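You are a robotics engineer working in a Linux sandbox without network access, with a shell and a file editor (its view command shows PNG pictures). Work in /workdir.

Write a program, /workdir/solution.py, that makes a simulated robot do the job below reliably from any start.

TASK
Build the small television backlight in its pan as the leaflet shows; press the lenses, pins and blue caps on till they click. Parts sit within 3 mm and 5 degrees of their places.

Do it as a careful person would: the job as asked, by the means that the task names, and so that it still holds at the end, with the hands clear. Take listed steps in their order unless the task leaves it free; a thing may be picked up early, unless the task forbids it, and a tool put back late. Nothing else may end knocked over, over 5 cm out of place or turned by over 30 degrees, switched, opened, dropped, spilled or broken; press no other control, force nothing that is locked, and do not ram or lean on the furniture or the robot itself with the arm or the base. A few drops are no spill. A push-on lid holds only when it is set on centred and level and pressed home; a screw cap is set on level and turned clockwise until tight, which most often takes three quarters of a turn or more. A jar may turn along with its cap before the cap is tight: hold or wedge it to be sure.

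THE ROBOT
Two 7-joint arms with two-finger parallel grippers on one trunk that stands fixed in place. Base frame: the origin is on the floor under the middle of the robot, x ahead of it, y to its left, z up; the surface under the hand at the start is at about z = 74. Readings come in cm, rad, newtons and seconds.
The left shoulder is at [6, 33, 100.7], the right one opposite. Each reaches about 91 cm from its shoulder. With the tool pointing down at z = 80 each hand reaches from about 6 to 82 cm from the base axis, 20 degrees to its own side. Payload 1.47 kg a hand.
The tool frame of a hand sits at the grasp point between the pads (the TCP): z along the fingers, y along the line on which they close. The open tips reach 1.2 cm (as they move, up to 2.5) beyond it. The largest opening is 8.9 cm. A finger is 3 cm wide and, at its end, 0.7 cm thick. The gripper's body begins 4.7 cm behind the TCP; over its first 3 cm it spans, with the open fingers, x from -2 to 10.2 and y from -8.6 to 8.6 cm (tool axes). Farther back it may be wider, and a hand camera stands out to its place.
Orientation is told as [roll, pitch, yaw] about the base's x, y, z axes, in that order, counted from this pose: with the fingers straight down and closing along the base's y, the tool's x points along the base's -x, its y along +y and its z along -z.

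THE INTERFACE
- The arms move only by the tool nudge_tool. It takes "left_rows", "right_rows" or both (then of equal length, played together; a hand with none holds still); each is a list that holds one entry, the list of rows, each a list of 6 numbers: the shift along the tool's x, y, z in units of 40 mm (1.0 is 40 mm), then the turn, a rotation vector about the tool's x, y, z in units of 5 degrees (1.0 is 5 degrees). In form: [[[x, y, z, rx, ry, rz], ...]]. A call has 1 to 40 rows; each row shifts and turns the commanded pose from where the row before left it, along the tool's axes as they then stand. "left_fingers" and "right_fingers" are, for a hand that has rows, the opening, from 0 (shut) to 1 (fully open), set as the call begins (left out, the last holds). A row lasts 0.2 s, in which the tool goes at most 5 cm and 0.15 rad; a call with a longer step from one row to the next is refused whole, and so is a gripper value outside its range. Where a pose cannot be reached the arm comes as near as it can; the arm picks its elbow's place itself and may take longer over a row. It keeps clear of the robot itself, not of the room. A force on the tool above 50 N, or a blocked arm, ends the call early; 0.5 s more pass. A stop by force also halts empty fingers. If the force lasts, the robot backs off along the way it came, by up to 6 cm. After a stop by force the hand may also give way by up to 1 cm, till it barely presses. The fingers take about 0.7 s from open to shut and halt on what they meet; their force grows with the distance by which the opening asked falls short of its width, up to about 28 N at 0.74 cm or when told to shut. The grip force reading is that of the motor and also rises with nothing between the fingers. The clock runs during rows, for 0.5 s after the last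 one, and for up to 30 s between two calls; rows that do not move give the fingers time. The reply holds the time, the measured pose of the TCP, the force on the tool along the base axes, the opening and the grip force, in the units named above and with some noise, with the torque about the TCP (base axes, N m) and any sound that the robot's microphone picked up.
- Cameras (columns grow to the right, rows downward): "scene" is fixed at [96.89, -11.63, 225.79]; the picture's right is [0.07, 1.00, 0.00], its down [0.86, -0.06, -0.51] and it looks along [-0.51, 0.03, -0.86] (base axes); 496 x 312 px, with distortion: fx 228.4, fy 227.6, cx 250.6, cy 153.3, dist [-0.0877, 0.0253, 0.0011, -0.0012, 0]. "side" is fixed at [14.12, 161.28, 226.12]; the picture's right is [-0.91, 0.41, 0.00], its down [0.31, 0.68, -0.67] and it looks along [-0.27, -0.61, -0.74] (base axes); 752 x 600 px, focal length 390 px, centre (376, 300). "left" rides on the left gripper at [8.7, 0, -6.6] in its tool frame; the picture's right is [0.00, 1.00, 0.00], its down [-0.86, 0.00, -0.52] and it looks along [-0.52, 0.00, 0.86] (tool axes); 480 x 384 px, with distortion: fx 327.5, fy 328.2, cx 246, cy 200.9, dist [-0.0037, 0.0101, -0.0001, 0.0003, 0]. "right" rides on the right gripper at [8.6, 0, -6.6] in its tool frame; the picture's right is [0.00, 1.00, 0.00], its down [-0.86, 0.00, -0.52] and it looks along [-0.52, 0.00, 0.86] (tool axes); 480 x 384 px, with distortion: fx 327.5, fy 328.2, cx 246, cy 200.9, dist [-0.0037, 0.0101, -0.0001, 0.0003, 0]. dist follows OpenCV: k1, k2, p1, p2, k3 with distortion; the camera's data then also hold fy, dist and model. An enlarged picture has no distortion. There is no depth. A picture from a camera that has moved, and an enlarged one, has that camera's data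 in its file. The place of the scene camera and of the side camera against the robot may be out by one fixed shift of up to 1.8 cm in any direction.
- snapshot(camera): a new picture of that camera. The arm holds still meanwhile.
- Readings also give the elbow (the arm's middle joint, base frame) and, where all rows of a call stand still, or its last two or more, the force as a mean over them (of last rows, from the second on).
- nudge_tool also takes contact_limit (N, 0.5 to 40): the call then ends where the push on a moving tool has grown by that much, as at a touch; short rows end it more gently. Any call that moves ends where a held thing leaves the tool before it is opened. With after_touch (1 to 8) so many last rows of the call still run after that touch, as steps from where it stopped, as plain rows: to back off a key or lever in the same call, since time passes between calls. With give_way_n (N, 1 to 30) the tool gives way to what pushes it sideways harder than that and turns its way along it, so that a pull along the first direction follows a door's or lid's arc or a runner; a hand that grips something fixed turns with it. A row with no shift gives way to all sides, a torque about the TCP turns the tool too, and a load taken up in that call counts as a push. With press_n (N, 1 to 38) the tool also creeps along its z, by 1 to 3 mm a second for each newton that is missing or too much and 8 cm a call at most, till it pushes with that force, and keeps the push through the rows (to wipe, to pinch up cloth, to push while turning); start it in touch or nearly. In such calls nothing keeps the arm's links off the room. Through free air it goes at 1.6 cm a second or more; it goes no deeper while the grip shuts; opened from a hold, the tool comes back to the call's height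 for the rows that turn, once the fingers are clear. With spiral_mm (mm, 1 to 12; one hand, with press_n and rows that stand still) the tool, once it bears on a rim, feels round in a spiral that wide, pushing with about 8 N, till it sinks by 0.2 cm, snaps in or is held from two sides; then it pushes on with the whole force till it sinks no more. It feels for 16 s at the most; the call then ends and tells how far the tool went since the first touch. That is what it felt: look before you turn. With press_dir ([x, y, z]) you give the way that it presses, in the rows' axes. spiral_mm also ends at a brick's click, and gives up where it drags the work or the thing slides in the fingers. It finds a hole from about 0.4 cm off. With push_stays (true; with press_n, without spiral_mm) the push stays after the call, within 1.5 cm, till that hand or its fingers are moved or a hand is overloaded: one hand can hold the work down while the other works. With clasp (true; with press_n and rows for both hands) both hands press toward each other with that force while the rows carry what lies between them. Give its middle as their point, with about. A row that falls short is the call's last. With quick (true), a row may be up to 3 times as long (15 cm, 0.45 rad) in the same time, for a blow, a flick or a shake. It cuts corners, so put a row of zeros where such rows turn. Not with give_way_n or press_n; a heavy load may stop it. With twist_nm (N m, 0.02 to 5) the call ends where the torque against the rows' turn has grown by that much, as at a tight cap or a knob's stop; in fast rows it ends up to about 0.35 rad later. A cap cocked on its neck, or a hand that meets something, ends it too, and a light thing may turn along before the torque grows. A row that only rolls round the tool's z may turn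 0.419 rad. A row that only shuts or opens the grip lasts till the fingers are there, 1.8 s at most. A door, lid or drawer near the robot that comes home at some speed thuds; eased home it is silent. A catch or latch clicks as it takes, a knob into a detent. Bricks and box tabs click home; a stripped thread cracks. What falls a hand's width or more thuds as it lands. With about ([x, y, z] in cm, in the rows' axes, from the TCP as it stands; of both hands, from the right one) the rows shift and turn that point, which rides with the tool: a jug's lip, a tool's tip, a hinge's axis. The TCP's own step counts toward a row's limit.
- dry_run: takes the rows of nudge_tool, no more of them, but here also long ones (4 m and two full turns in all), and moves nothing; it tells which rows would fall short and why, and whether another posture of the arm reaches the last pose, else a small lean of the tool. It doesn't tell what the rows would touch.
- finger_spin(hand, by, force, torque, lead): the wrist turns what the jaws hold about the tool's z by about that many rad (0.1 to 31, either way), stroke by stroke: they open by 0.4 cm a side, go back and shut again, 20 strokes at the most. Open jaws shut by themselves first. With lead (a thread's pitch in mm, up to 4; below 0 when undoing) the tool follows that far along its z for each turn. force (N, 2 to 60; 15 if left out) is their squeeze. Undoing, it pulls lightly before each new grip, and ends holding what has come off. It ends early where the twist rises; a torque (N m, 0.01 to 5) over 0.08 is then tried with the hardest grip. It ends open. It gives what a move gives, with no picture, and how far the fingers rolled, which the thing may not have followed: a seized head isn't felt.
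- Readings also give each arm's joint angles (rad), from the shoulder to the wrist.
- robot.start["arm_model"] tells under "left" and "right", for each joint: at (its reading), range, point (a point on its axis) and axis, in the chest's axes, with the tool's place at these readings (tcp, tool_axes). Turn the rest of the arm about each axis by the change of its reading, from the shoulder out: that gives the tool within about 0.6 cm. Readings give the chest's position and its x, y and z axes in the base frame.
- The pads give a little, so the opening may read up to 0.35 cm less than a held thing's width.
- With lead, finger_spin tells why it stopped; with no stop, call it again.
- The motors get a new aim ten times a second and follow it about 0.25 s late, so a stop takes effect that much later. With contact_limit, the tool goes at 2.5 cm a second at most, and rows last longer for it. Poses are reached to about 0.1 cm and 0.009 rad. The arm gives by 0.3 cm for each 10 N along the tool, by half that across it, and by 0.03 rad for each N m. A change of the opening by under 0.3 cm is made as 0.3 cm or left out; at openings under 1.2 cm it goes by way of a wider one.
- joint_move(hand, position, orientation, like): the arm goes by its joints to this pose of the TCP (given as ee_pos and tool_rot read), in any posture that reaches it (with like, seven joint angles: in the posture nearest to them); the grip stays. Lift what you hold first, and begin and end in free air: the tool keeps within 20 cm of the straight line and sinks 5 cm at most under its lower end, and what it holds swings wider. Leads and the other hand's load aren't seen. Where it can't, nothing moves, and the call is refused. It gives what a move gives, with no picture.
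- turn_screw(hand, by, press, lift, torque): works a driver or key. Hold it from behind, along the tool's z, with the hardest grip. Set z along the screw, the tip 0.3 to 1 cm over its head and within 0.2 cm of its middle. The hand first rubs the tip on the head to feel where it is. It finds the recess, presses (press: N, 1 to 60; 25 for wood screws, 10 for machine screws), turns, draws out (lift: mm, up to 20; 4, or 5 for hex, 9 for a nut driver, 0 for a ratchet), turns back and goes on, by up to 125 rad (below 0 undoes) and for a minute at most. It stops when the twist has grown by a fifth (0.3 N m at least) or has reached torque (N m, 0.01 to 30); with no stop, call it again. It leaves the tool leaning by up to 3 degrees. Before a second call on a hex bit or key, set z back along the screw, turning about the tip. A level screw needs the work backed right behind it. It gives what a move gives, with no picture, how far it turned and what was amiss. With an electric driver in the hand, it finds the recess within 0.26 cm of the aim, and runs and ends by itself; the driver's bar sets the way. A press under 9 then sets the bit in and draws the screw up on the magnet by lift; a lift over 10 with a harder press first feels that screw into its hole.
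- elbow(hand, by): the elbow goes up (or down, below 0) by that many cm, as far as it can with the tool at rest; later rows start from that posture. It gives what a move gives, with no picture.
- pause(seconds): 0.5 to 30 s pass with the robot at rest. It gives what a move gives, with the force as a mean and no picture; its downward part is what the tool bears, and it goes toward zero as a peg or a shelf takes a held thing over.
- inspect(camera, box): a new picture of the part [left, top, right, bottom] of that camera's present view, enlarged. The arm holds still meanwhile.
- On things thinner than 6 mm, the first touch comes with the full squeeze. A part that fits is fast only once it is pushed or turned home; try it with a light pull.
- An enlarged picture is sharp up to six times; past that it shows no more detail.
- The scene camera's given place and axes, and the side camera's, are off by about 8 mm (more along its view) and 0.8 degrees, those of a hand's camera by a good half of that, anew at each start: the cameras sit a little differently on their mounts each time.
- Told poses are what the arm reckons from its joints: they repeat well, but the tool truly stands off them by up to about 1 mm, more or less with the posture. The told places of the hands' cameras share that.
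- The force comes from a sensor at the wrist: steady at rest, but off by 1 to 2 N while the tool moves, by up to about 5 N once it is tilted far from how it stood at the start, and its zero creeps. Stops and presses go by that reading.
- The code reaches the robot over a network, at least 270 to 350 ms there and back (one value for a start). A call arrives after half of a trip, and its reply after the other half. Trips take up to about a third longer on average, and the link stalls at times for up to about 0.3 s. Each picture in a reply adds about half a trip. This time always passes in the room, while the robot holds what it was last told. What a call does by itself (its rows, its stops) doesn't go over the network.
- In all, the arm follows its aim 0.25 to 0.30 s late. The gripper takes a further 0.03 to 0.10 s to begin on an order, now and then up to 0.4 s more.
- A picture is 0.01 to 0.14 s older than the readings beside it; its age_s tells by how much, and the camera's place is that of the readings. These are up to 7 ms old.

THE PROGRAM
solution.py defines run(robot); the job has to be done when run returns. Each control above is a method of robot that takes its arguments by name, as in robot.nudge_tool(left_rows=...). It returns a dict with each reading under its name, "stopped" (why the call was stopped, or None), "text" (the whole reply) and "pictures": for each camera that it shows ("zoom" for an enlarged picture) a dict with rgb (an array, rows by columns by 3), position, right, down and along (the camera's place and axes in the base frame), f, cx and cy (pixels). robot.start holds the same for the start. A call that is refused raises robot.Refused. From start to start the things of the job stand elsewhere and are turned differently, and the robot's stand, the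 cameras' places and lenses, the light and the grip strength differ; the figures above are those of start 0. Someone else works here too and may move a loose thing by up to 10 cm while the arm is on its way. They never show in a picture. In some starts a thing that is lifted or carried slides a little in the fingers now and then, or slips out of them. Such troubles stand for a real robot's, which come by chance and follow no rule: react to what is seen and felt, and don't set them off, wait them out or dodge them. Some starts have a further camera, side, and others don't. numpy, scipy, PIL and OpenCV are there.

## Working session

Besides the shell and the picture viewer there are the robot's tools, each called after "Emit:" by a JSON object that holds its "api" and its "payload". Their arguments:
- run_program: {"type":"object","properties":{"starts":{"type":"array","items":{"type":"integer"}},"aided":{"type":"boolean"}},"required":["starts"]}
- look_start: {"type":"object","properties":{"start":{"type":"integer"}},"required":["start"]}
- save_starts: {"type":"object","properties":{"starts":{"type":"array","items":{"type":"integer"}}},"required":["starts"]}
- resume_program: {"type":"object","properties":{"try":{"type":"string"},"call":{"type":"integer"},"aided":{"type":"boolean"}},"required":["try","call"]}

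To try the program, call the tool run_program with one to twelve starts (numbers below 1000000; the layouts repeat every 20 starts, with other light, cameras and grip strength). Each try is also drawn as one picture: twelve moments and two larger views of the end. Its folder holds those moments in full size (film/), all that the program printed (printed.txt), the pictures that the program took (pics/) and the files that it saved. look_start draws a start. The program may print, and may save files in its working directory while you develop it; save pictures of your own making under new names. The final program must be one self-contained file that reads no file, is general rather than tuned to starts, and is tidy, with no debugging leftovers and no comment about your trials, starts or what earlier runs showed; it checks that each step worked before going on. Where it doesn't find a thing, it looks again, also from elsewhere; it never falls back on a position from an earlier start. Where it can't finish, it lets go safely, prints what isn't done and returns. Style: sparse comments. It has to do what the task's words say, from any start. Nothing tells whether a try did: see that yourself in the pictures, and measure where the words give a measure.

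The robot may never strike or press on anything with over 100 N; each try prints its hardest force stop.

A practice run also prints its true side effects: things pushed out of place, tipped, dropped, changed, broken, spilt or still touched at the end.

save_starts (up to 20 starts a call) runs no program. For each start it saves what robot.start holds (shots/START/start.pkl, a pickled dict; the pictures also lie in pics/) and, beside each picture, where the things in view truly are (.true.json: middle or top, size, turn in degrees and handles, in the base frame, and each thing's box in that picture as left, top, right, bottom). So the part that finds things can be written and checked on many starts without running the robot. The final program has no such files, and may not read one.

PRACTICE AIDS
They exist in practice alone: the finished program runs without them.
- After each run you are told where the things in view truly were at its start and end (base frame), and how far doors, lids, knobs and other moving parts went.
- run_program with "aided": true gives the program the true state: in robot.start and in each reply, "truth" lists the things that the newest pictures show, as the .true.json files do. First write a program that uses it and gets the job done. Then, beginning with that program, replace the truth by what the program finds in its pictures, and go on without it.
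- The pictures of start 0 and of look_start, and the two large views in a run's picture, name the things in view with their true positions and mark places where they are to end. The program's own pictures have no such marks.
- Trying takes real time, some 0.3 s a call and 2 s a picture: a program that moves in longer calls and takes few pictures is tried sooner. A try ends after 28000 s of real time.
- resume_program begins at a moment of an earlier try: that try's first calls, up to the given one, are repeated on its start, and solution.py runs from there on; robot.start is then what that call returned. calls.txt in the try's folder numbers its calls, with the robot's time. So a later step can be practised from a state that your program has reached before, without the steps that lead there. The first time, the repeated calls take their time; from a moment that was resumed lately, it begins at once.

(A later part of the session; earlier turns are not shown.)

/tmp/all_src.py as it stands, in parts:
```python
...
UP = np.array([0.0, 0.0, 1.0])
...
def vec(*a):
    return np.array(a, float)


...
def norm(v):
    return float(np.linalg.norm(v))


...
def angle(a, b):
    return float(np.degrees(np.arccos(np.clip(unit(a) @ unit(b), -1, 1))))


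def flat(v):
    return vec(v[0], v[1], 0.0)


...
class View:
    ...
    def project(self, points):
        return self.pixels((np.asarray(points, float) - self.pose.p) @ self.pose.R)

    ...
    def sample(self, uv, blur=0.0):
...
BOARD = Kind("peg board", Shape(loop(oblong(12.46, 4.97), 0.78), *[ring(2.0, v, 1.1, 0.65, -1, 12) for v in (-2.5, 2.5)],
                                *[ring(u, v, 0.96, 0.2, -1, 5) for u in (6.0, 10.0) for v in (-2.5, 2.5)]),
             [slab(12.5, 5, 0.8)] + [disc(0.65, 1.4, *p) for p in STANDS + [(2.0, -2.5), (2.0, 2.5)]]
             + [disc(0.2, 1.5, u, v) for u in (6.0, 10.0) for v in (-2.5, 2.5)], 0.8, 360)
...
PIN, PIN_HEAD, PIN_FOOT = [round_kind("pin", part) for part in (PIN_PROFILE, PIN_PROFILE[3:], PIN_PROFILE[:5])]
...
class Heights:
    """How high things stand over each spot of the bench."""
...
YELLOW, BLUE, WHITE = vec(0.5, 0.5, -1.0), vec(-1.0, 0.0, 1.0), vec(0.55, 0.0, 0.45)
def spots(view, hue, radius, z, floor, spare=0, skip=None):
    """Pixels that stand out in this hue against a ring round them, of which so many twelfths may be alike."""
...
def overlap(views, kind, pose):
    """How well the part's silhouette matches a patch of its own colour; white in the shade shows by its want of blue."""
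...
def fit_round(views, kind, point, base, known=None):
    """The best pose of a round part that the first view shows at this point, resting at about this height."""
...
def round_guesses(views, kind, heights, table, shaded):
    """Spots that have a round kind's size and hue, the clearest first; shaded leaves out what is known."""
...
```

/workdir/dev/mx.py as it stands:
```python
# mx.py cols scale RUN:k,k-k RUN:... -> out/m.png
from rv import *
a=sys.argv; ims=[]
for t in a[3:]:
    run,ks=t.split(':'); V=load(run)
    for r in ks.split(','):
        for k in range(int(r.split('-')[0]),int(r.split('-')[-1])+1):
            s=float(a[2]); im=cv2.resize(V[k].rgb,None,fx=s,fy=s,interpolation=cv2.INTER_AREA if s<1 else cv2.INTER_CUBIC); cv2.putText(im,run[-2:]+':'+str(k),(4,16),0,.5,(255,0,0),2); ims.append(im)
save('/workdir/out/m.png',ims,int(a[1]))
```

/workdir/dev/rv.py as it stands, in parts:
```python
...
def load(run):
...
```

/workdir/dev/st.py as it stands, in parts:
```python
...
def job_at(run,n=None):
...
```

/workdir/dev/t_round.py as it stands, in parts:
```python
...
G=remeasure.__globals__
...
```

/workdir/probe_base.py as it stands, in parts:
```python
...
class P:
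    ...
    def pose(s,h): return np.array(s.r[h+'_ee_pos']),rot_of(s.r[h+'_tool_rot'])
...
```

```bash
cd /workdir && cat src/10_geometry.py src/20_view.py src/22_edges.py; cat dev/st.py dev/ed.py; cat mk.sh build.sh; cat dev/p_dev.py
```

```text
"""Builds the small television backlight: strips, lenses, reflector, pins, diffuser, frame, caps."""
import copy
import functools
import itertools

import cv2
import numpy as np
from scipy.spatial.transform import Rotation

UP = np.array([0.0, 0.0, 1.0])
EX, EY = np.array([1.0, 0.0, 0.0]), np.array([0.0, 1.0, 0.0])


def vec(*a):
    return np.array(a, float)


def unit(v):
    return v / (np.linalg.norm(v, axis=-1, keepdims=True) + 1e-12)


def norm(v):
    return float(np.linalg.norm(v))


def turn(rotvec):
    return cv2.Rodrigues(np.asarray(rotvec, float))[0]


def rotvec_of(rot):
    return Rotation.from_matrix(rot).as_rotvec()


def rot_x(deg):
    return turn(EX * np.radians(deg))


def rot_y(deg):
    return turn(EY * np.radians(deg))


def rot_z(deg):
    return turn(UP * np.radians(deg))


def wrap(deg, period=360.0):
    return (deg + period / 2) % period - period / 2


def heading(v):
    return float(np.degrees(np.arctan2(v[1], v[0])))


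def angle(a, b):
    return float(np.degrees(np.arccos(np.clip(unit(a) @ unit(b), -1, 1))))


def flat(v):
    return vec(v[0], v[1], 0.0)


def aim(az, tilt=0.0, roll=0.0):
    """Tool axes with the camera side facing azimuth az; a positive tilt raises that side."""
    return rot_z(az) @ np.diag([1.0, -1.0, -1.0]) @ rot_y(tilt) @ rot_x(roll)


def upright(axis):
    """The smallest rotation that takes z to axis."""
    k = np.cross(UP, axis)
    if norm(k) < 1e-6:
        return np.eye(3) if axis[2] > 0 else rot_x(180)
    return turn(unit(k) * np.radians(angle(UP, axis)))


class Pose:
    score = 1.0

    def __init__(self, p=(0, 0, 0), rot=None):
        self.p = np.array(p, float)
        self.R = np.eye(3) if rot is None else np.array(rot, float)

    def __call__(self, points):
        return np.asarray(points, float) @ self.R.T + self.p

    def __matmul__(self, other):
        return Pose(self(other.p), self.R @ other.R)

    def inv(self):
        return Pose(-self.R.T @ self.p, self.R.T)

    def shifted(self, d):
        return Pose(self.p + d, self.R)

    def stepped(self, x):
        return Pose(self.p + x[:3], turn(x[3:6]) @ self.R)

    @property
    def yaw(self):
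        return heading(self.R[:, 0])

    @property
    def axis(self):
        return self.R[:, 2]


def lying(x, y, z, yaw=0.0):
    return Pose((x, y, z), rot_z(yaw))


def box_points(low, high, step):
    """Points on the faces of a box."""
    axes = [np.linspace(a, b, max(2, int(np.ceil((b - a) / step)) + 1)) for a, b in zip(low, high)]
    grid = np.stack(np.meshgrid(*axes, indexing="ij"), -1).reshape(-1, 3)
    return grid[np.any(np.isclose(grid, low) | np.isclose(grid, high), axis=1)]
class View:
    """A picture with its camera; pose maps camera axes (right, down, along) to the base frame."""

    def __init__(self, pic, fix=None):
        self.rgb = np.ascontiguousarray(pic["rgb"][..., :3])
        self.f = vec(pic["f"], pic.get("fy") or pic["f"])
        self.c = vec(pic["cx"], pic["cy"]) - 0.5
        dist = pic.get("dist")
        self.dist = np.zeros(5) if dist is None else np.array(dist, float)
        axes = np.array([pic["right"], pic["down"], pic["along"]], float).T
        self.told = Pose(pic["position"], Rotation.from_matrix(axes).as_matrix())
        self.pose = self.told if fix is None else self.told @ fix
        self.size = vec(self.rgb.shape[1], self.rgb.shape[0])
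        self.hidden = np.zeros(self.rgb.shape[:2], np.uint8)
        self.blurs = {}

    def pixels(self, q):
        xy = q[..., :2] / np.maximum(q[..., 2:], 1e-3)
        if self.dist.any():
            k1, k2, p1, p2, _ = self.dist
            x, y = xy[..., 0], xy[..., 1]
            r2 = np.minimum(x * x + y * y, 2.0)
            radial = 1 + k1 * r2 + k2 * r2 * r2
            xy = np.stack([x * radial + 2 * p1 * x * y + p2 * (r2 + 2 * x * x),
                           y * radial + p1 * (r2 + 2 * y * y) + 2 * p2 * x * y], -1)
        return xy * self.f + self.c

    def project(self, points):
        return self.pixels((np.asarray(points, float) - self.pose.p) @ self.pose.R)

    def rays(self, uv):
        uv = np.asarray(uv, float)
        q = np.concatenate([(uv - self.c) / self.f, np.ones(uv.shape[:-1] + (1,))], -1)
        for _ in range(3 if self.dist.any() else 0):
            q[..., :2] += (uv - self.pixels(q)) / self.f
        return unit(q @ self.pose.R.T)

    def at_height(self, uv, z):
        d = self.rays(uv)
        return self.pose.p + d * ((z - self.pose.p[2]) / np.minimum(d[..., 2:], -1e-3))

    def holds(self, uv, margin=0.0):
        inside = np.all((uv >= margin) & (uv <= self.size - 1 - margin), axis=-1)
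        k = np.clip(np.round(uv), 0, self.size - 1).astype(int)
        return inside & (self.hidden[k[..., 1], k[..., 0]] == 0)

    def cover(self, points):
        """Leaves out what lies behind the hull of these points."""
        uv = np.round(np.clip(self.project(points), -9e3, 9e3)).astype(np.int32)
        cv2.fillConvexPoly(self.hidden, cv2.convexHull(uv), 1)

    def sample(self, uv, blur=0.0):
        blur = round(blur, 1)
        if blur not in self.blurs:
            image = self.rgb.astype(np.float32)
            self.blurs[blur] = cv2.GaussianBlur(image, (0, 0), blur) if blur else image
        uv = np.clip(uv, -5, 2000).astype(np.float32)
        grid = uv.reshape(len(uv), -1, 2)
        out = cv2.remap(self.blurs[blur], grid, None, cv2.INTER_LINEAR, borderMode=cv2.BORDER_REPLICATE)
        return out.reshape(uv.shape[:-1] + (3,))
# An edge sample is a row: point, tangent, side (1 where brighter on the left, seen from above;
# -1 where darker; 0 where either) and the way it has to face to be seen.
def line(a, b, side=1, facing=(0, 0, 0), step=0.3):
    a, b = np.array(a, float), np.array(b, float)
    n = max(2, int(round(norm(b - a) / step)))
    points = a + (b - a) * ((np.arange(n) + 0.5) / n)[:, None]
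    return np.hstack([points, np.tile(np.r_[unit(b - a), side, facing], (n, 1))])


def loop(corners, z, side=1, step=0.3):
    pairs = zip(corners, list(corners[1:]) + [corners[0]])
    return np.vstack([line((*a, z), (*b, z), side, step=step) for a, b in pairs])


def oblong(a, b, x=0.0, y=0.0):
    return [(x - a, y - b), (x + a, y - b), (x + a, y + b), (x - a, y + b)]


def ring(x, y, z, r, side=1, n=16):
    a = np.arange(n) * 2 * np.pi / n
    c, s, o = np.cos(a), np.sin(a), np.zeros(n)
    return np.c_[x + r * c, y + r * s, o + z, -s, c, o, o + side, o, o, o]


def moved(rows, pose):
    return np.c_[pose(rows[:, :3]), rows[:, 3:6] @ pose.R.T, rows[:, 6], rows[:, 7:] @ pose.R.T]


class Shape:
    def __init__(self, *parts):
        self.rows = np.vstack(parts)

    def edges(self, eye):
        return self.rows[np.sum((eye - self.rows[:, :3]) * self.rows[:, 7:], axis=1) >= 0]


class Trace:
    """The contrast across each edge sample of a shape as seen in one view."""

    def __init__(self, view, rel, shape, reach):
        rows = shape.edges(rel.inv().p)
        q = rel(rows[:, :3])
        uv = view.pixels(q)
        keep = view.holds(uv, 2) & (q[:, 2] > 2)
        self.view, self.total = view, len(rows)
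        self.rows, self.uv, q = rows[keep], uv[keep], q[keep]
        self.count = len(self.rows)
        if not self.count:
            return
        along = unit(view.pixels(q + 0.01 * self.rows[:, 3:6] @ rel.R.T) - self.uv)
        self.normal = np.c_[along[:, 1], -along[:, 0]]
        self.scale = view.f[0] / np.median(q[:, 2])
        self.step = max(0.5, reach * self.scale / 16)
        half = int(max(reach * self.scale, 2.0) / self.step) + 2
        self.offsets = np.arange(-half + 1, half) * self.step
        blur = max(0.7, 0.8 * self.step, view.f[0] / 1300)
        across = np.arange(-half, half + 1)[None, :, None] * self.step * self.normal[:, None]
        profile = sum(view.sample(self.uv[:, None] + across + k * blur * along[:, None], blur)
                      for k in (-1.5, 0, 1.5)) / 3
        slope = (profile[:, 2:] - profile[:, :-2]) * (1.25 * np.hypot(blur, 0.7) / self.step)
        side = self.rows[:, 6:7]
        self.contrast = np.where(side == 0, np.sqrt(np.mean(slope ** 2, axis=2)),
                                 np.maximum(side * (slope @ vec(0.5, 0.35, 0.15)), 0))
        g = np.pad(self.contrast, ((0, 0), (1, 1)), constant_values=1e3)
        before, here, after = g[:, :-2], g[:, 1:-1], g[:, 2:]
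        peak = (here > before) & (here >= after)
        bend = np.where(peak, before - 2 * here + after, -1.0)
        self.at = self.offsets + peak * self.step * 0.5 * (before - after) / bend
        self.strength = peak * here ** 2 / (here ** 2 + 12.0 ** 2) * (here / (here.max(1, keepdims=True) + 1e-6)) ** 0.3

    def shift(self, rel):
        return np.sum((self.view.pixels(rel(self.rows[:, :3])) - self.uv) * self.normal, axis=1)

    def nearest(self, shift, width):
        miss = self.at - shift[:, None]
        pull = self.strength * np.exp(-0.5 * (miss / width) ** 2)
        k = np.arange(self.count), pull.argmax(1)
        return miss[k], pull[k]

    def votes(self, shifts, width):
        near = np.exp(-0.5 * ((self.offsets[:, None] - self.offsets) / width) ** 2)
        field = (self.strength[:, :, None] * near).max(1)
        k = np.round((shifts - self.offsets[0]) / self.step).astype(int)
        inside = (k >= 0) & (k < len(self.offsets))
        return np.sum(inside * field[np.arange(self.count)[:, None], np.clip(k, 0, len(self.offsets) - 1)], axis=0)


def align(scene, spread, reaches, tries=0):
    """Finds the x that lays the shapes of scene(x), a list of (view, shape-to-camera pose, shape), on their edges."""
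    spread = np.array(spread, float)
    free = np.flatnonzero(spread)
    x = np.zeros(len(spread))
    rng = np.random.default_rng(0)
    for level, reach in enumerate(reaches):
        traces = [Trace(view, rel, shape, reach) for view, rel, shape in scene(x)]
        used = [k for k, t in enumerate(traces) if t.count]
        if not used:
            return x, traces
        nudged = [scene(x + 1e-3 * spread[j] * np.eye(len(x))[j]) for j in free]
        slopes = {k: np.stack([traces[k].shift(s[k][1]) for s in nudged], 1) / (1e-3 * spread[free]) for k in used}
        step, widths = np.zeros(len(free)), (0.5, 0.35, 0.25, 0.25)
        prior = 1 / spread[free] ** 2
        if tries and level < max(1, len(reaches) - 1):
            moves = np.vstack([slopes[k] / (0.6 * reach * traces[k].scale) for k in used])
            scatter = np.linalg.cholesky(np.linalg.inv(moves.T @ moves * len(free) / len(moves) + np.diag(prior)))
            best = step[:, None]
            for shrink in (1.0, 0.5, 0.25):
                trials = np.hstack([best, np.repeat(best, tries // best.shape[1], 1)])
                trials[:, best.shape[1]:] += shrink * scatter @ rng.normal(size=trials[:, best.shape[1]:].shape)
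                votes = sum(traces[k].votes(slopes[k] @ trials, max(1.0, (0.07 + 0.1 * shrink) * reach * traces[k].scale))
                            for k in used)
                best = trials[:, np.argsort(-votes * np.exp(-0.01 * prior @ (x[free, None] + trials) ** 2))[:6]]
            step, widths = best[:, 0], (0.2, 0.15, 0.12)
        for width in widths:
            info = np.diag(prior)
            pull = -info @ (x[free] + step)
            for k in used:
                t, slope = traces[k], slopes[k]
                miss, weight = t.nearest(slope @ step, max(0.8, width * reach * t.scale))
                weight = weight / max(0.7, 0.02 * t.scale, 0.1 * reach * t.scale) ** 2
                info += slope.T @ (slope * weight[:, None])
                pull += slope.T @ (weight * miss)
            step = step + np.linalg.solve(info, pull)
        x[free] += step
    return x, [Trace(view, rel, shape, 0.12) for view, rel, shape in scene(x)]


def support(traces):
    """The share of the edge samples in view that lie on an edge: of all, and of those that run the worst three of six ways."""
    seen = [t for t in traces if t.count]
    if not seen:
        return 0.0, 0.0
    hits = np.concatenate([t.nearest(np.zeros(t.count), max(0.9, 0.035 * t.scale))[1] for t in seen])
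    ways = np.floor(np.concatenate([np.arctan2(t.normal[:, 1], t.normal[:, 0]) for t in seen]) * 6 / np.pi).astype(int) % 6
    shares = (np.bincount(ways, hits, 6) + 0.5) / (np.bincount(ways, minlength=6) + 2)
    return float(hits.mean()), float(np.sort(shares)[:3].mean())


def fit(views, shape, pose, spread, reaches=(0.5, 0.2, 0.1), tries=600, axes=Pose()):
    """The pose, told in these axes, near the given one that suits the views; spread is its leeway in cm and degrees."""
    spread = np.r_[spread[:3], np.radians(spread[3:])]
    eyes = [v.pose.inv() @ axes for v in views]
    x, traces = align(lambda x: [(v, e @ pose.stepped(x), shape) for v, e in zip(views, eyes)], spread, reaches, tries)
    found = pose.stepped(x)
    found.score, found.all_round = support(traces)
    found.seen = max([t.count / max(t.total, 1) for t in traces], default=0.0)
    return found


class Revolved:
    """A round part; its profile lists (radius, height) from the bottom up. Of a plain one only the outline counts."""

    def __init__(self, profile, plain):
        self.r, self.z = np.array(profile, float).T
        self.steps = np.arange(-2.19 if plain else 0.03, 2.2, 0.06)
        self.rows = np.vstack([ring(0, 0, z, r, 0, max(10, int(56 * r))) for r, z in profile])

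    def inside(self, points):
        z = points[..., 2]
        limit = np.interp(z, self.z + 1e-4 * np.arange(len(self.z)), self.r) - 0.012
        return (np.hypot(points[..., 0], points[..., 1]) < limit) & (z > self.z[0] + 0.01) & (z < self.z[-1] - 0.01)

    def edges(self, eye):
        rows = [self.rows]
        for r0, r1, z0, z1 in zip(self.r, self.r[1:], self.z, self.z[1:]):
            if z1 - z0 < 0.14:
                continue
            c = (r0 + (r1 - r0) / (z1 - z0) * (eye[2] - z0)) / (np.hypot(eye[0], eye[1]) + 1e-6)
            for a in np.arctan2(eye[1], eye[0]) + np.arccos(c) * vec(-1, 1) if abs(c) < 1 else ():
                out = vec(np.cos(a), np.sin(a), 0)
                rows.append(line(r0 * out + z0 * UP, r1 * out + z1 * UP, 0, step=0.1))
        rows = np.vstack(rows)
        ahead = rows[:, None, :3] + unit(eye - rows[:, :3])[:, None] * self.steps[:, None]
        return rows[~self.inside(ahead).any(1)]


class Clear(Revolved):
    """A round part that shows rings (radius, height, side) through itself: some from above, others from below."""

    def __init__(self, profile, above, below):
        super().__init__(profile, True)
        self.above, self.below = [np.vstack([ring(0, 0, z, r, side, 32) for r, z, side in rings]) for rings in (above, below)]

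    def edges(self, eye):
        rise = unit(eye)[2]
        return np.vstack([super().edges(eye)] + [rings for rings, way in ((self.above, 1), (self.below, -1)) if way * rise > 0.4])
from shapefit import *
import gzip,glob,time
class R: pass
def job_at(run,n=None):
    d=glob.glob(f'/workdir/runs/{run}*')[0]
    f=d+f'/state_{n}.pkl' if n else max(glob.glob(d+'/state_*.pkl'),key=lambda f:int(f.split('_')[-1][:-4]))
    s=pickle.load(gzip.open(f)); r=R(); r.start=s['start']; J=Job(r); b=J.bench
    K={k.name:k for k in list(COUNTS)+[BLOCK]}
    b.table,b.bare,b.covered,g=s['maps']; b.level[:]=b.table; b.ground=np.where(g>b.table+.2,g,b.table).astype(np.float32)
    for name,pose,seat,tries,missed in s['things']:
        t=Thing(K[name],Pose(*pose)); t.seat=seat and Pose(*seat); b.things.append(t)
    return J
def desc(t,P):
    if not P: return 'NONE'
    c,arm,gr=P; at=attitude((t.pose@gr.pose).R)
    return f'{arm.side[0]} {c:.1f} {gr.use} az{at[0]:.0f} t{at[1]:.0f} r{at[2]:.0f} w{gr.wide:.1f}'
def sub(f,a,b):
    import glob
    f=glob.glob('/workdir/src/%s*.py'%f)[0] if f[0].isdigit() else '/workdir/'+f
    s=open(f).read(); assert s.count(a)==1,(f,s.count(a),a); open(f,'w').write(s.replace(a,b))
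def cut(f,a,b,new):
    """replaces from a up to (not including) b; b None = end of file"""
    import glob
    f=glob.glob('/workdir/src/%s*.py'%f)[0] if f[0].isdigit() else '/workdir/'+f
    s=open(f).read(); assert s.count(a)==1,(f,s.count(a),a); i=s.index(a); j=len(s) if b is None else s.index(b,i+1); open(f,'w').write(s[:i]+new+s[j:])
#!/bin/bash
# mk.sh "only kinds" [resume state file] ["lens=2,pin=1,p=.4" injected drops] : dev build
cd /workdir; echo "ONLY = '$1'; RESUME = '$2'; DROPS.update(dict($3))" > /tmp/cfg.py; ./build.sh dev/p_dev.py /tmp/cfg.py ${@:4}
#!/bin/bash
# build.sh [extra files]: concatenates src/*.py (or only those below 40 when extras are given) into solution.py
cd /workdir
python3 - "$@" <<'PY'
import sys,glob
fs=sorted(glob.glob('src/*.py'))
out='\n\n\n'.join(open(f).read().strip('\n') for f in fs+sys.argv[1:])+'\n'
compile(out,'solution.py','exec'); open('solution.py','w').write(out); print(len(out.split('\n')),'lines')
PY
import pickle, os, time, traceback
np.set_printoptions(precision=2, suppress=True, linewidth=200)
PATIENCE, MINUTES = 10, 70
KINDS = {k.name: k for k in list(COUNTS) + [BLOCK]}


class Proxy:
    def __init__(self, robot):
        self._r, self.n, self.start, self.Refused, self.k, self.cams = robot, 0, robot.start, robot.Refused, 0, []

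    def __getattr__(self, name):
        def call(**kw):
            self.n += 1
            self.t0 = self.__dict__.get("t0", time.time())
            if time.time() - self.t0 > 60 * MINUTES or self.n > self.__dict__.get("n0", 0) + 1700:
                raise SystemError("dev time cap")
            r = getattr(self._r, name)(**kw)
            if name in ("snapshot", "inspect"):
                self.k += 1
                self.truth = r.get("truth")
                print(f"         (pic {self.k} call {self.n})")
            else:
                more = [l for l in r["text"].splitlines() if not l.startswith(("left_", "right_", "chest ", "time:", "stops so far")) and "joints allow" not in l and "changed by as much" not in l and l.strip()]
                if more:
                    print(f"         ({name} {self.n}: {more})"[:400])
            return r
        return call


P2 = lambda p: None if p is None else (p.p, p.R)
Q2 = lambda t: None if t is None else Pose(*t)


def checkpoint(self):
    b = self.bench
    if any(a.load for a in self.arms):
        return
    state = dict(n=self.robot.n, things=[(t.kind.name, P2(t.pose), P2(t.seat), t.tries, [P2(m) for m in t.missed]) for t in b.things],
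                 maps=(b.table, b.bare, b.covered, b.ground.astype(np.float16)), busy=self.busy and self.busy.side, start=self.start0,
                 arms=[(P2(a.fix), P2(a.goal), P2(a.at), a.width, a.asked, a.joints) for a in self.arms])
    import gzip
    pickle.dump(state, gzip.open(f"state_{self.robot.n}.pkl", "wb", 1))
    self.idle = getattr(self, "idle", 0) + 1 if getattr(self, "done", -1) == sum(t.seat is not None for t in b.things) else 0
    self.done = sum(t.seat is not None for t in b.things)
    if self.idle >= PATIENCE:
        raise SystemError("dev abort")
    print(f"## checkpoint {self.robot.n} t {max(a.reply.get('time', 0) for a in self.arms):.0f} done {self.done}")


Job.checkpoint = checkpoint
_picture = Arm.picture


def picture(self, *a, **k):
    v = _picture(self, *a, **k)
    v.k = self.robot.k
    self.robot.cams.append((self.robot.k, self.side, P2(v.pose), P2(v.tool), v.f, v.c, v.dist, self.width))
    pickle.dump(self.robot.cams, open("cams.pkl", "wb"))
    return v


Arm.picture = picture
_remeasure, MEASURED, JOB = remeasure, [], []
NAMES = dict(lens="round lens", pin="support pin", cap="blue push cap", strip="strip")


def true_near(kind, p):
    truth = [t for t in JOB[0].robot.__dict__.get("truth") or [] if NAMES.get(kind.name, kind.name) in t["name"] and "centre" in t]
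    t = min(truth, key=lambda t: norm(np.array(t["centre"]) - p), default=None)
    return t and (t["centre"], t.get("tilt"), t.get("yaw"))


def remeasure(thing, heights, *more):
    found, t = _remeasure(thing, heights, *more), true_near(thing.kind, thing.middle)
    MEASURED.append((thing.kind.name, [v.k for v in thing.views], P2(thing.pose), P2(found), t,
                     [(o.kind.name, P2(o.pose)) for o in JOB[0].bench.things if o is not thing]))
    pickle.dump(MEASURED, open("measured.pkl", "wb"))
    if t and (found is None or norm(found(thing.kind.middle) - t[0]) > 0.25 or abs(angle(found.axis, UP) - t[1]) > 12):
        print("      TRUE", t)
    return found


_search = Crew.search


def search(self, kind, about=None):
    ok = _search(self, kind, about)
    if ok and self.robot.__dict__.get("truth"):
        t = self.bench.all(kind)[-1]
        true = true_near(kind, t.middle)
        if not true or norm(t.middle - true[0]) > 0.7:
            print("      TRUE?", true, about is not None and true_near(kind, about))
    return ok


Crew.search = search
_play, DROPS = Arm.play, {}


def play(self, poses, width=None, rest=0, **options):
    poses = list(poses)
    rng = DROPS.setdefault("rng", np.random.default_rng(int(1e4 * abs(self.shoulder.sum() + self.mount.p.sum())) + self.robot.n))
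    if self.load and len(poses) > 5 and not options and DROPS.get(self.load.kind.name, 0) > 0 and rng.random() < DROPS.get("p", 0.4):
        DROPS[self.load.kind.name] -= 1
        _play(self, poses[:rng.integers(len(poses) // 2, len(poses) + 1)])
        print("   DEV DROP at", self.at(self.hold.p))
        _play(self, [], width=self.width + 1.2, rest=3)
        _play(self, [], width=0, rest=3)
        self.dropped = True
        return False
    return _play(self, poses, width, rest, **options)


Arm.play = play


def restore(robot, path):
    import gzip
    s = pickle.load(gzip.open(path, "rb"))
    robot.start, robot.n, robot.n0 = s["start"], s["n"], s["n"]
    job = Job(robot)
    b = job.bench
    b.table, b.bare, b.covered, ground = s["maps"]
    b.level[:] = b.table
    b.ground = np.where(ground > b.table + 0.2, ground, b.table).astype(np.float32)
    for name, pose, seat, tries, missed in s["things"]:
        t = Thing(KINDS[name], Q2(pose))
        t.seat, t.tries, t.missed = Q2(seat), tries, [Q2(m) for m in missed]
        b.things.append(t)
    for a, (fix, goal, at, a.width, a.asked, a.joints) in zip(job.arms, s["arms"]):
        a.fix, a.goal, a.at, a.calibrated = Q2(fix), Q2(goal), Q2(at), True
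        if a.side == s["busy"]:
            job.busy = a
    job.start0 = s["start"]
    return job


def run(robot):
    robot = Proxy(robot)
    if RESUME:
        job = restore(robot, RESUME)
        JOB.append(job)
    else:
        job = Job(robot)
        JOB.append(job)
        job.start0 = {k: v for k, v in robot.start.items() if k != "truth"}
        job.start0["pictures"] = {k: robot.start["pictures"][k] for k in ("left", "right")}
        job.survey()
        print([(t.kind.name, t.pose.p.round(1).tolist()) for t in job.bench.things if t.kind in (STRIP, PIN, CAP)], {k.name: job.bench.missing(k) for k in COUNTS if job.bench.missing(k)})
        job.checkpoint()
    try:
        for kind in STEPS:
            if kind.name in ONLY or not ONLY:
                if kind is DIFFUSER and job.free_seats(kind):
                    job.clear_rim()
                if not job.install(kind):
                    break
        job.park()
    except SystemError as e:
        print(e)
    except Exception:
        print(traceback.format_exc())
    print("\n" * 3 + " " * 2600 + "END", {k.name: len(job.free_seats(k)) for k in STEPS if job.free_seats(k)})
```

```bash
cd /workdir/dev && ls; cat rv.py | head -50; cat t_search.py; cat t_s2.py | head -40; ls ../runs/031_start109 | head -50
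```

```text
boardfit.py
calib_right.pkl
close.py
data.py
dims.py
draw.py
ed.py
fing0.py
fing1.py
fing2.py
flats.py
large.pkl
lensdata.py
mm.py
mosaic.py
mounts.py
mx.py
p_close.py
p_comp.py
p_dev.py
p_drop.py
p_flat.py
p_lim.py
p_ramp.py
pan0.py
pan1.py
presses.py
rv.py
shapefit.py
slides.py
slips.py
st.py
stats.py
t_back.py
t_bench.py
t_cap.py
t_col.py
t_disc.py
t_feat.py
t_find.py
t_l2.py
t_large.py
t_lens.py
t_pan.py
t_plan.py
t_rings.py
t_round.py
t_s1.py
t_s2.py
t_score.py
t_search.py
t_small.py
t_spots.py
t_strips.py
t_turn.py
x_drag.py
# helpers to replay a run's pictures: V=load('015'); V[k] is the View of picture k
import sys,glob,pickle,json,gzip; sys.path.insert(0,'/workdir/dev')
from shapefit import *
def load(run):
    d=glob.glob(f'/workdir/runs/{run}*')[0]
    fs=[f for f in sorted(glob.glob(d+'/pics/*.png'),key=lambda f:int(f.split('/')[-1].split('_')[0])) if '/000_' not in f]
    class L(dict):
        def __missing__(s,k):
            _,side,pose,tool,f,c,dist,width=[c for c in cams if c[0]==k][0][:8]
            last=[c for c in cams if c[1]==side][-1]; P=Pose(*tool)@Pose(*last[3]).inv()@Pose(*last[2]); pose=(P.p,P.R); R=pose[1]
            v=View(dict(rgb=cv2.imread(fs[k-1-skip])[...,::-1],f=f[0],fy=f[1],cx=c[0]+.5,cy=c[1]+.5,dist=dist,position=pose[0],right=R[:,0],down=R[:,1],along=R[:,2]))
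            v.tool=Pose(*tool); v.width=width; v.side=side
            for low,high in hand_boxes(width)[:8]: v.cover(v.tool(box_points(low-.02,high+.02,9.0)))
            s[k]=v; return v
    cams=pickle.load(open(d+'/cams.pkl','rb')); skip=cams[-1][0]-len(fs)
    o=L(); o.dir=d; o.n=cams[-1][0]; return o
def sheet(run,ks,cols=3,scale=1.0,out='/workdir/out/m.png'):
    V=load(run); ims=[]
    for k in ks:
        im=cv2.resize(V[k].rgb,None,fx=scale,fy=scale,interpolation=cv2.INTER_AREA if scale<1 else cv2.INTER_CUBIC); cv2.putText(im,str(k),(4,16),0,.55,(255,0,0),2); ims.append(im)
    save(out,ims,cols)
if __name__=='__main__':
    a=sys.argv; ks=[]
    for t in a[4:]: ks+=list(range(int(t.split('-')[0]),int(t.split('-')[-1])+1))
    sheet(a[1],ks,int(a[2]),float(a[3]))
# offline nearby search for lost round parts
from t_round import *
from st import job_at
import re,gzip
def searches(pattern,kind):
    out=[]
    for d in sorted(glob.glob('/workdir/runs/'+pattern)):
        try: M=pickle.load(open(d+'/measured.pkl','rb'))
        except Exception: continue
        L=open(d+'/printed.txt').read().split('\n')
        for i,l in enumerate(L):
            if l.startswith(kind+': it slipped'):
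                j=next((j for j in range(i,len(L)) if 'search '+kind in L[j]),None)
                c=j and next((int(x.split()[2]) for x in L[j:] if x.startswith('## checkpoint')),None)
                if not c: continue
                ks=[int(re.search(r'pic (\d+)',x).group(1)) for x in L[i:j] if '(pic ' in x][:3]
                s=pickle.load(gzip.open(d+f'/state_{c}.pkl')); V=load(d.split('/')[-1])
                about=np.mean([V[k].at_height(V[k].c,74) for k in ks],0)+vec(1,0,4)
                last=max(n for n,t in enumerate(s['things']) if t[0]==kind) if '[]' not in L[j] else None
                known=[Pose(*t[1]).p for n,t in enumerate(s['things']) if t[0]==kind and n!=last]
                cand=[m[4] for m in M if m[0]==kind and m[4] and m[1][0]>ks[0] and all(norm(flat(np.array(m[4][0])-p))>1.2 for p in known)
                      and not any(n==kind and norm(flat(p[0]-m[4][0]))<.6 for n,p in m[5]) and norm(flat(np.array(m[4][0])-about))<13]
                if d.endswith('027_start63') and ks[0]==99: cand=[([68.8,13.2,74.8],30,0)]
                if cand: out.append(dict(run=d.split('/')[-1],ks=ks,c=c,last=last,about=about,t=cand[0]))
    return out
def one(s):
    G['print']=lambda *a,**k:None; G['CLEAR']=len(sys.argv)<4
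    J=job_at(s['run'],s['c']); b=J.bench; V=load(s['run']); K=KINDS[kind]
    if s['last'] is not None: b.things.pop(s['last'])
    views=[V[k] for k in s['ks']]; t0=time.time()
    F=sorted(b.candidates(views,K,s['about']) if hasattr(b,'candidates') else b.find_round(views,K,True,s['about'])+b.find_round(views,K,False,s['about']),key=lambda p:-p.score)
    F=[p for p in distinct(F,.9) if p.score+.005*distance(p,s['about'])>.45]
    e=[norm(flat(p(K.middle)-s['t'][0])) for p in F]; r=next((i for i,x in enumerate(e) if x<1.2),-1)
    return r,'%s %s z%.1f t%d d%.0f rank %d err %.1f | %s %.0fs'%(s['run'][:3]+s['run'][-2:],s['ks'][0],s['t'][0][2],s['t'][1],norm(flat(s['about']-s['t'][0])),r,e[r] if r>=0 else 9,' '.join('%.2f%s'%(p.score,'*'*(i==r)) for i,p in enumerate(F[:6])),time.time()-t0)
if __name__=='__main__':
    kind=sys.argv[1]; S=searches(sys.argv[2] if len(sys.argv)>2 else '02[57]*',kind)
    with mp.Pool(2) as p: R=p.map(one,S,1)
    for r in R: print(r[1])
    print(len(R),[sum(r[0]==k for r in R) for k in (0,1,2,3,-1)])
from t_search import *
for kind in ('lens','pin'):
  for s in searches('02[2-9]*',kind):
    J=job_at(s['run'],s['c']); b=J.bench; V=load(s['run'])
    inside=not (np.abs(b.pan.pose.inv()(s['t'][0])[:2])>(11.5,7.5)).any()
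    if s['last'] is not None: b.things.pop(s['last'])
    H=Heights(b.level,b.things); t0=time.time()
    P=faint_spots([V[k] for k in s['ks']],H,74.0)
    P=[p for p in P if all(norm(flat(p.p-t.middle))>.9 for t in b.things if t.kind.round)]
    print(kind,s['run'],s['ks'][0],s['t'][1],inside,['%.3f%s'%(p.score,'*%.1f'%norm(flat(p.p-s['t'][0])) if norm(flat(p.p-s['t'][0]))<2.3 else str(b.pan.pose.inv()(p.p).round().astype(int)) if p.score>.07 else '') for p in P[:4]],'%.1fs'%(time.time()-t0))
calls.txt
cams.pkl
film
film.png
measured.pkl
pics
printed.txt
solution.py
state_138.pkl
state_160.pkl
state_188.pkl
state_209.pkl
state_229.pkl
state_24.pkl
state_255.pkl
state_276.pkl
state_281.pkl
state_304.pkl
state_308.pkl
state_326.pkl
state_345.pkl
state_364.pkl
state_388.pkl
state_411.pkl
state_429.pkl
state_445.pkl
state_457.pkl
state_529.pkl
state_54.pkl
state_597.pkl
state_666.pkl
state_69.pkl
state_73.pkl
state_737.pkl
state_806.pkl
state_876.pkl
state_99.pkl
```

```bash
cd /workdir/dev && cat > t_pb.py <<'EOF'
from t_round import *
from st import job_at
G['print']=lambda *a,**k:None
J=job_at('031_start109',457); b=J.bench; V=load('031_start109')
print([(t.kind.name,t.pose.p.round(1)) for t in b.things if t.kind in (PIN,BOARD)])
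T=vec(56.4,10.4,75.3)
H=Heights(b.level,b.things)
for k in (2,3,6,113,114,125,126,130):
    v=V[k]; uv=v.project(T)
    out=[]
    for hue in (WHITE,BLUE):
        S=spots(v,hue,1.5,74.6,0.05,3,v.hidden>0)
        S=sorted(S,key=lambda s:-s[1])
        out.append([(i,round(s,2),round(norm(p-uv),1)) for i,(p,s) in enumerate(S) if norm(p-uv)<14])
    px=v.rgb[int(uv[1]),int(uv[0])]; wood=v.sample(v.project(T+vec(0,1.8,-.5))[None,None])[0,0]
    print(k,uv.round(),px,wood,out)
views=[V[k] for k in (113,114,125,126,130)]
for vs in (views[:2],views[2:]):
    f=fit_round(vs,PIN,T,74.8); print(f.score,f(PIN.middle),angle(f.axis,UP),overlap(vs,PIN,f))
gs=round_guesses([V[k] for k in range(112,122)],PIN,H,74.,False)
print([(i,round(g.score,2),g.p.round(1)) for i,g in enumerate(gs) if norm(flat(g.p-T))<2],len(gs))
print([(round(g.score,2),g.p.round(0)) for g in gs[:25]])
EOF
OMP_NUM_THREADS=1 python3 t_pb.py; python3 mx.py 4 1 031_start109:2,3,6,113,114,125,126,130
```

```text
[('peg board', array([56. , 14.4, 73.9])), ('pin', array([ 58. , -35.7,  74.7])), ('pin', array([ 64.6, -21.8,  74.8]))]
2 [451. 139.] [148 133  98] [183.76  145.699  98.875] [[(9, 0.14, 5.4)], [(10, 0.24, 2.2)]]
3 [198. 136.] [218 198 159] [191.062 150.906 104.344] [[(14, 0.16, 1.7)], [(10, 0.24, 2.2)]]
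6 [ 10. 128.] [241 222 185] [182.094 147.875 104.656] [[(6, 0.21, 0.6)], [(0, 0.32, 1.9)]]
113 [455. 132.] [167 149 115] [190.82  150.551 100.02 ] [[(5, 0.13, 5.3)], [(10, 0.26, 4.1)]]
114 [200. 132.] [236 216 173] [204.973 161.914 109.07 ] [[(0, 0.17, 1.5)], [(10, 0.25, 2.4)]]
125 [328.  69.] [227 208 166] [196.    153.812 103.938] [[(1, 0.17, 3.9)], [(10, 0.27, 2.1)]]
126 [326. 271.] [172 157 123] [181.418 143.074  99.73 ] [[(1, 0.15, 3.6)], [(11, 0.22, 2.4)]]
130 [102.  67.] [232 211 174] [187.969 143.906  94.062] [[(0, 0.2, 0.9)], [(4, 0.3, 2.1)]]
0.5758976038827419 [56.245 10.297 75.369] 107.41667929713506 0.5181986754966887
0.6128803387122537 [56.277 10.285 75.34 ] 106.39847969036438 0.5523404470772891
[(25, 0.19, array([56.4, 10.5, 75.3]))] 56
[(0.55, array([ 68., -51.,  75.])), (0.42, array([ 89., -29.,  75.])), (0.42, array([ 89., -31.,  75.])), (0.4, array([ 87., -76.,  75.])), (0.39, array([ 89., -35.,  75.])), (0.39, array([ 90., -12.,  75.])), (0.35, array([ 90., -13.,  75.])), (0.34, array([ 76., -27.,  77.])), (0.32, array([ 89., -43.,  75.])), (0.32, array([ 90., -15.,  75.])), (0.31, array([62., -5., 75.])), (0.31, array([ 74., -53.,  77.])), (0.3, array([ 58., -37.,  75.])), (0.25, array([ 66., -23.,  75.])), (0.24, array([ 74., -54.,  75.])), (0.23, array([ 58., -65.,  75.])), (0.23, array([ 74., -61.,  75.])), (0.23, array([ 45., -58.,  75.])), (0.23, array([ 64., -23.,  75.])), (0.23, array([ 74., -65.,  75.])), (0.22, array([ 45., -56.,  75.])), (0.22, array([ 67., -49.,  77.])), (0.21, array([ 58., -61.,  75.])), (0.21, array([38., 26., 75.])), (0.2, array([ 91., -75.,  75.]))]
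```

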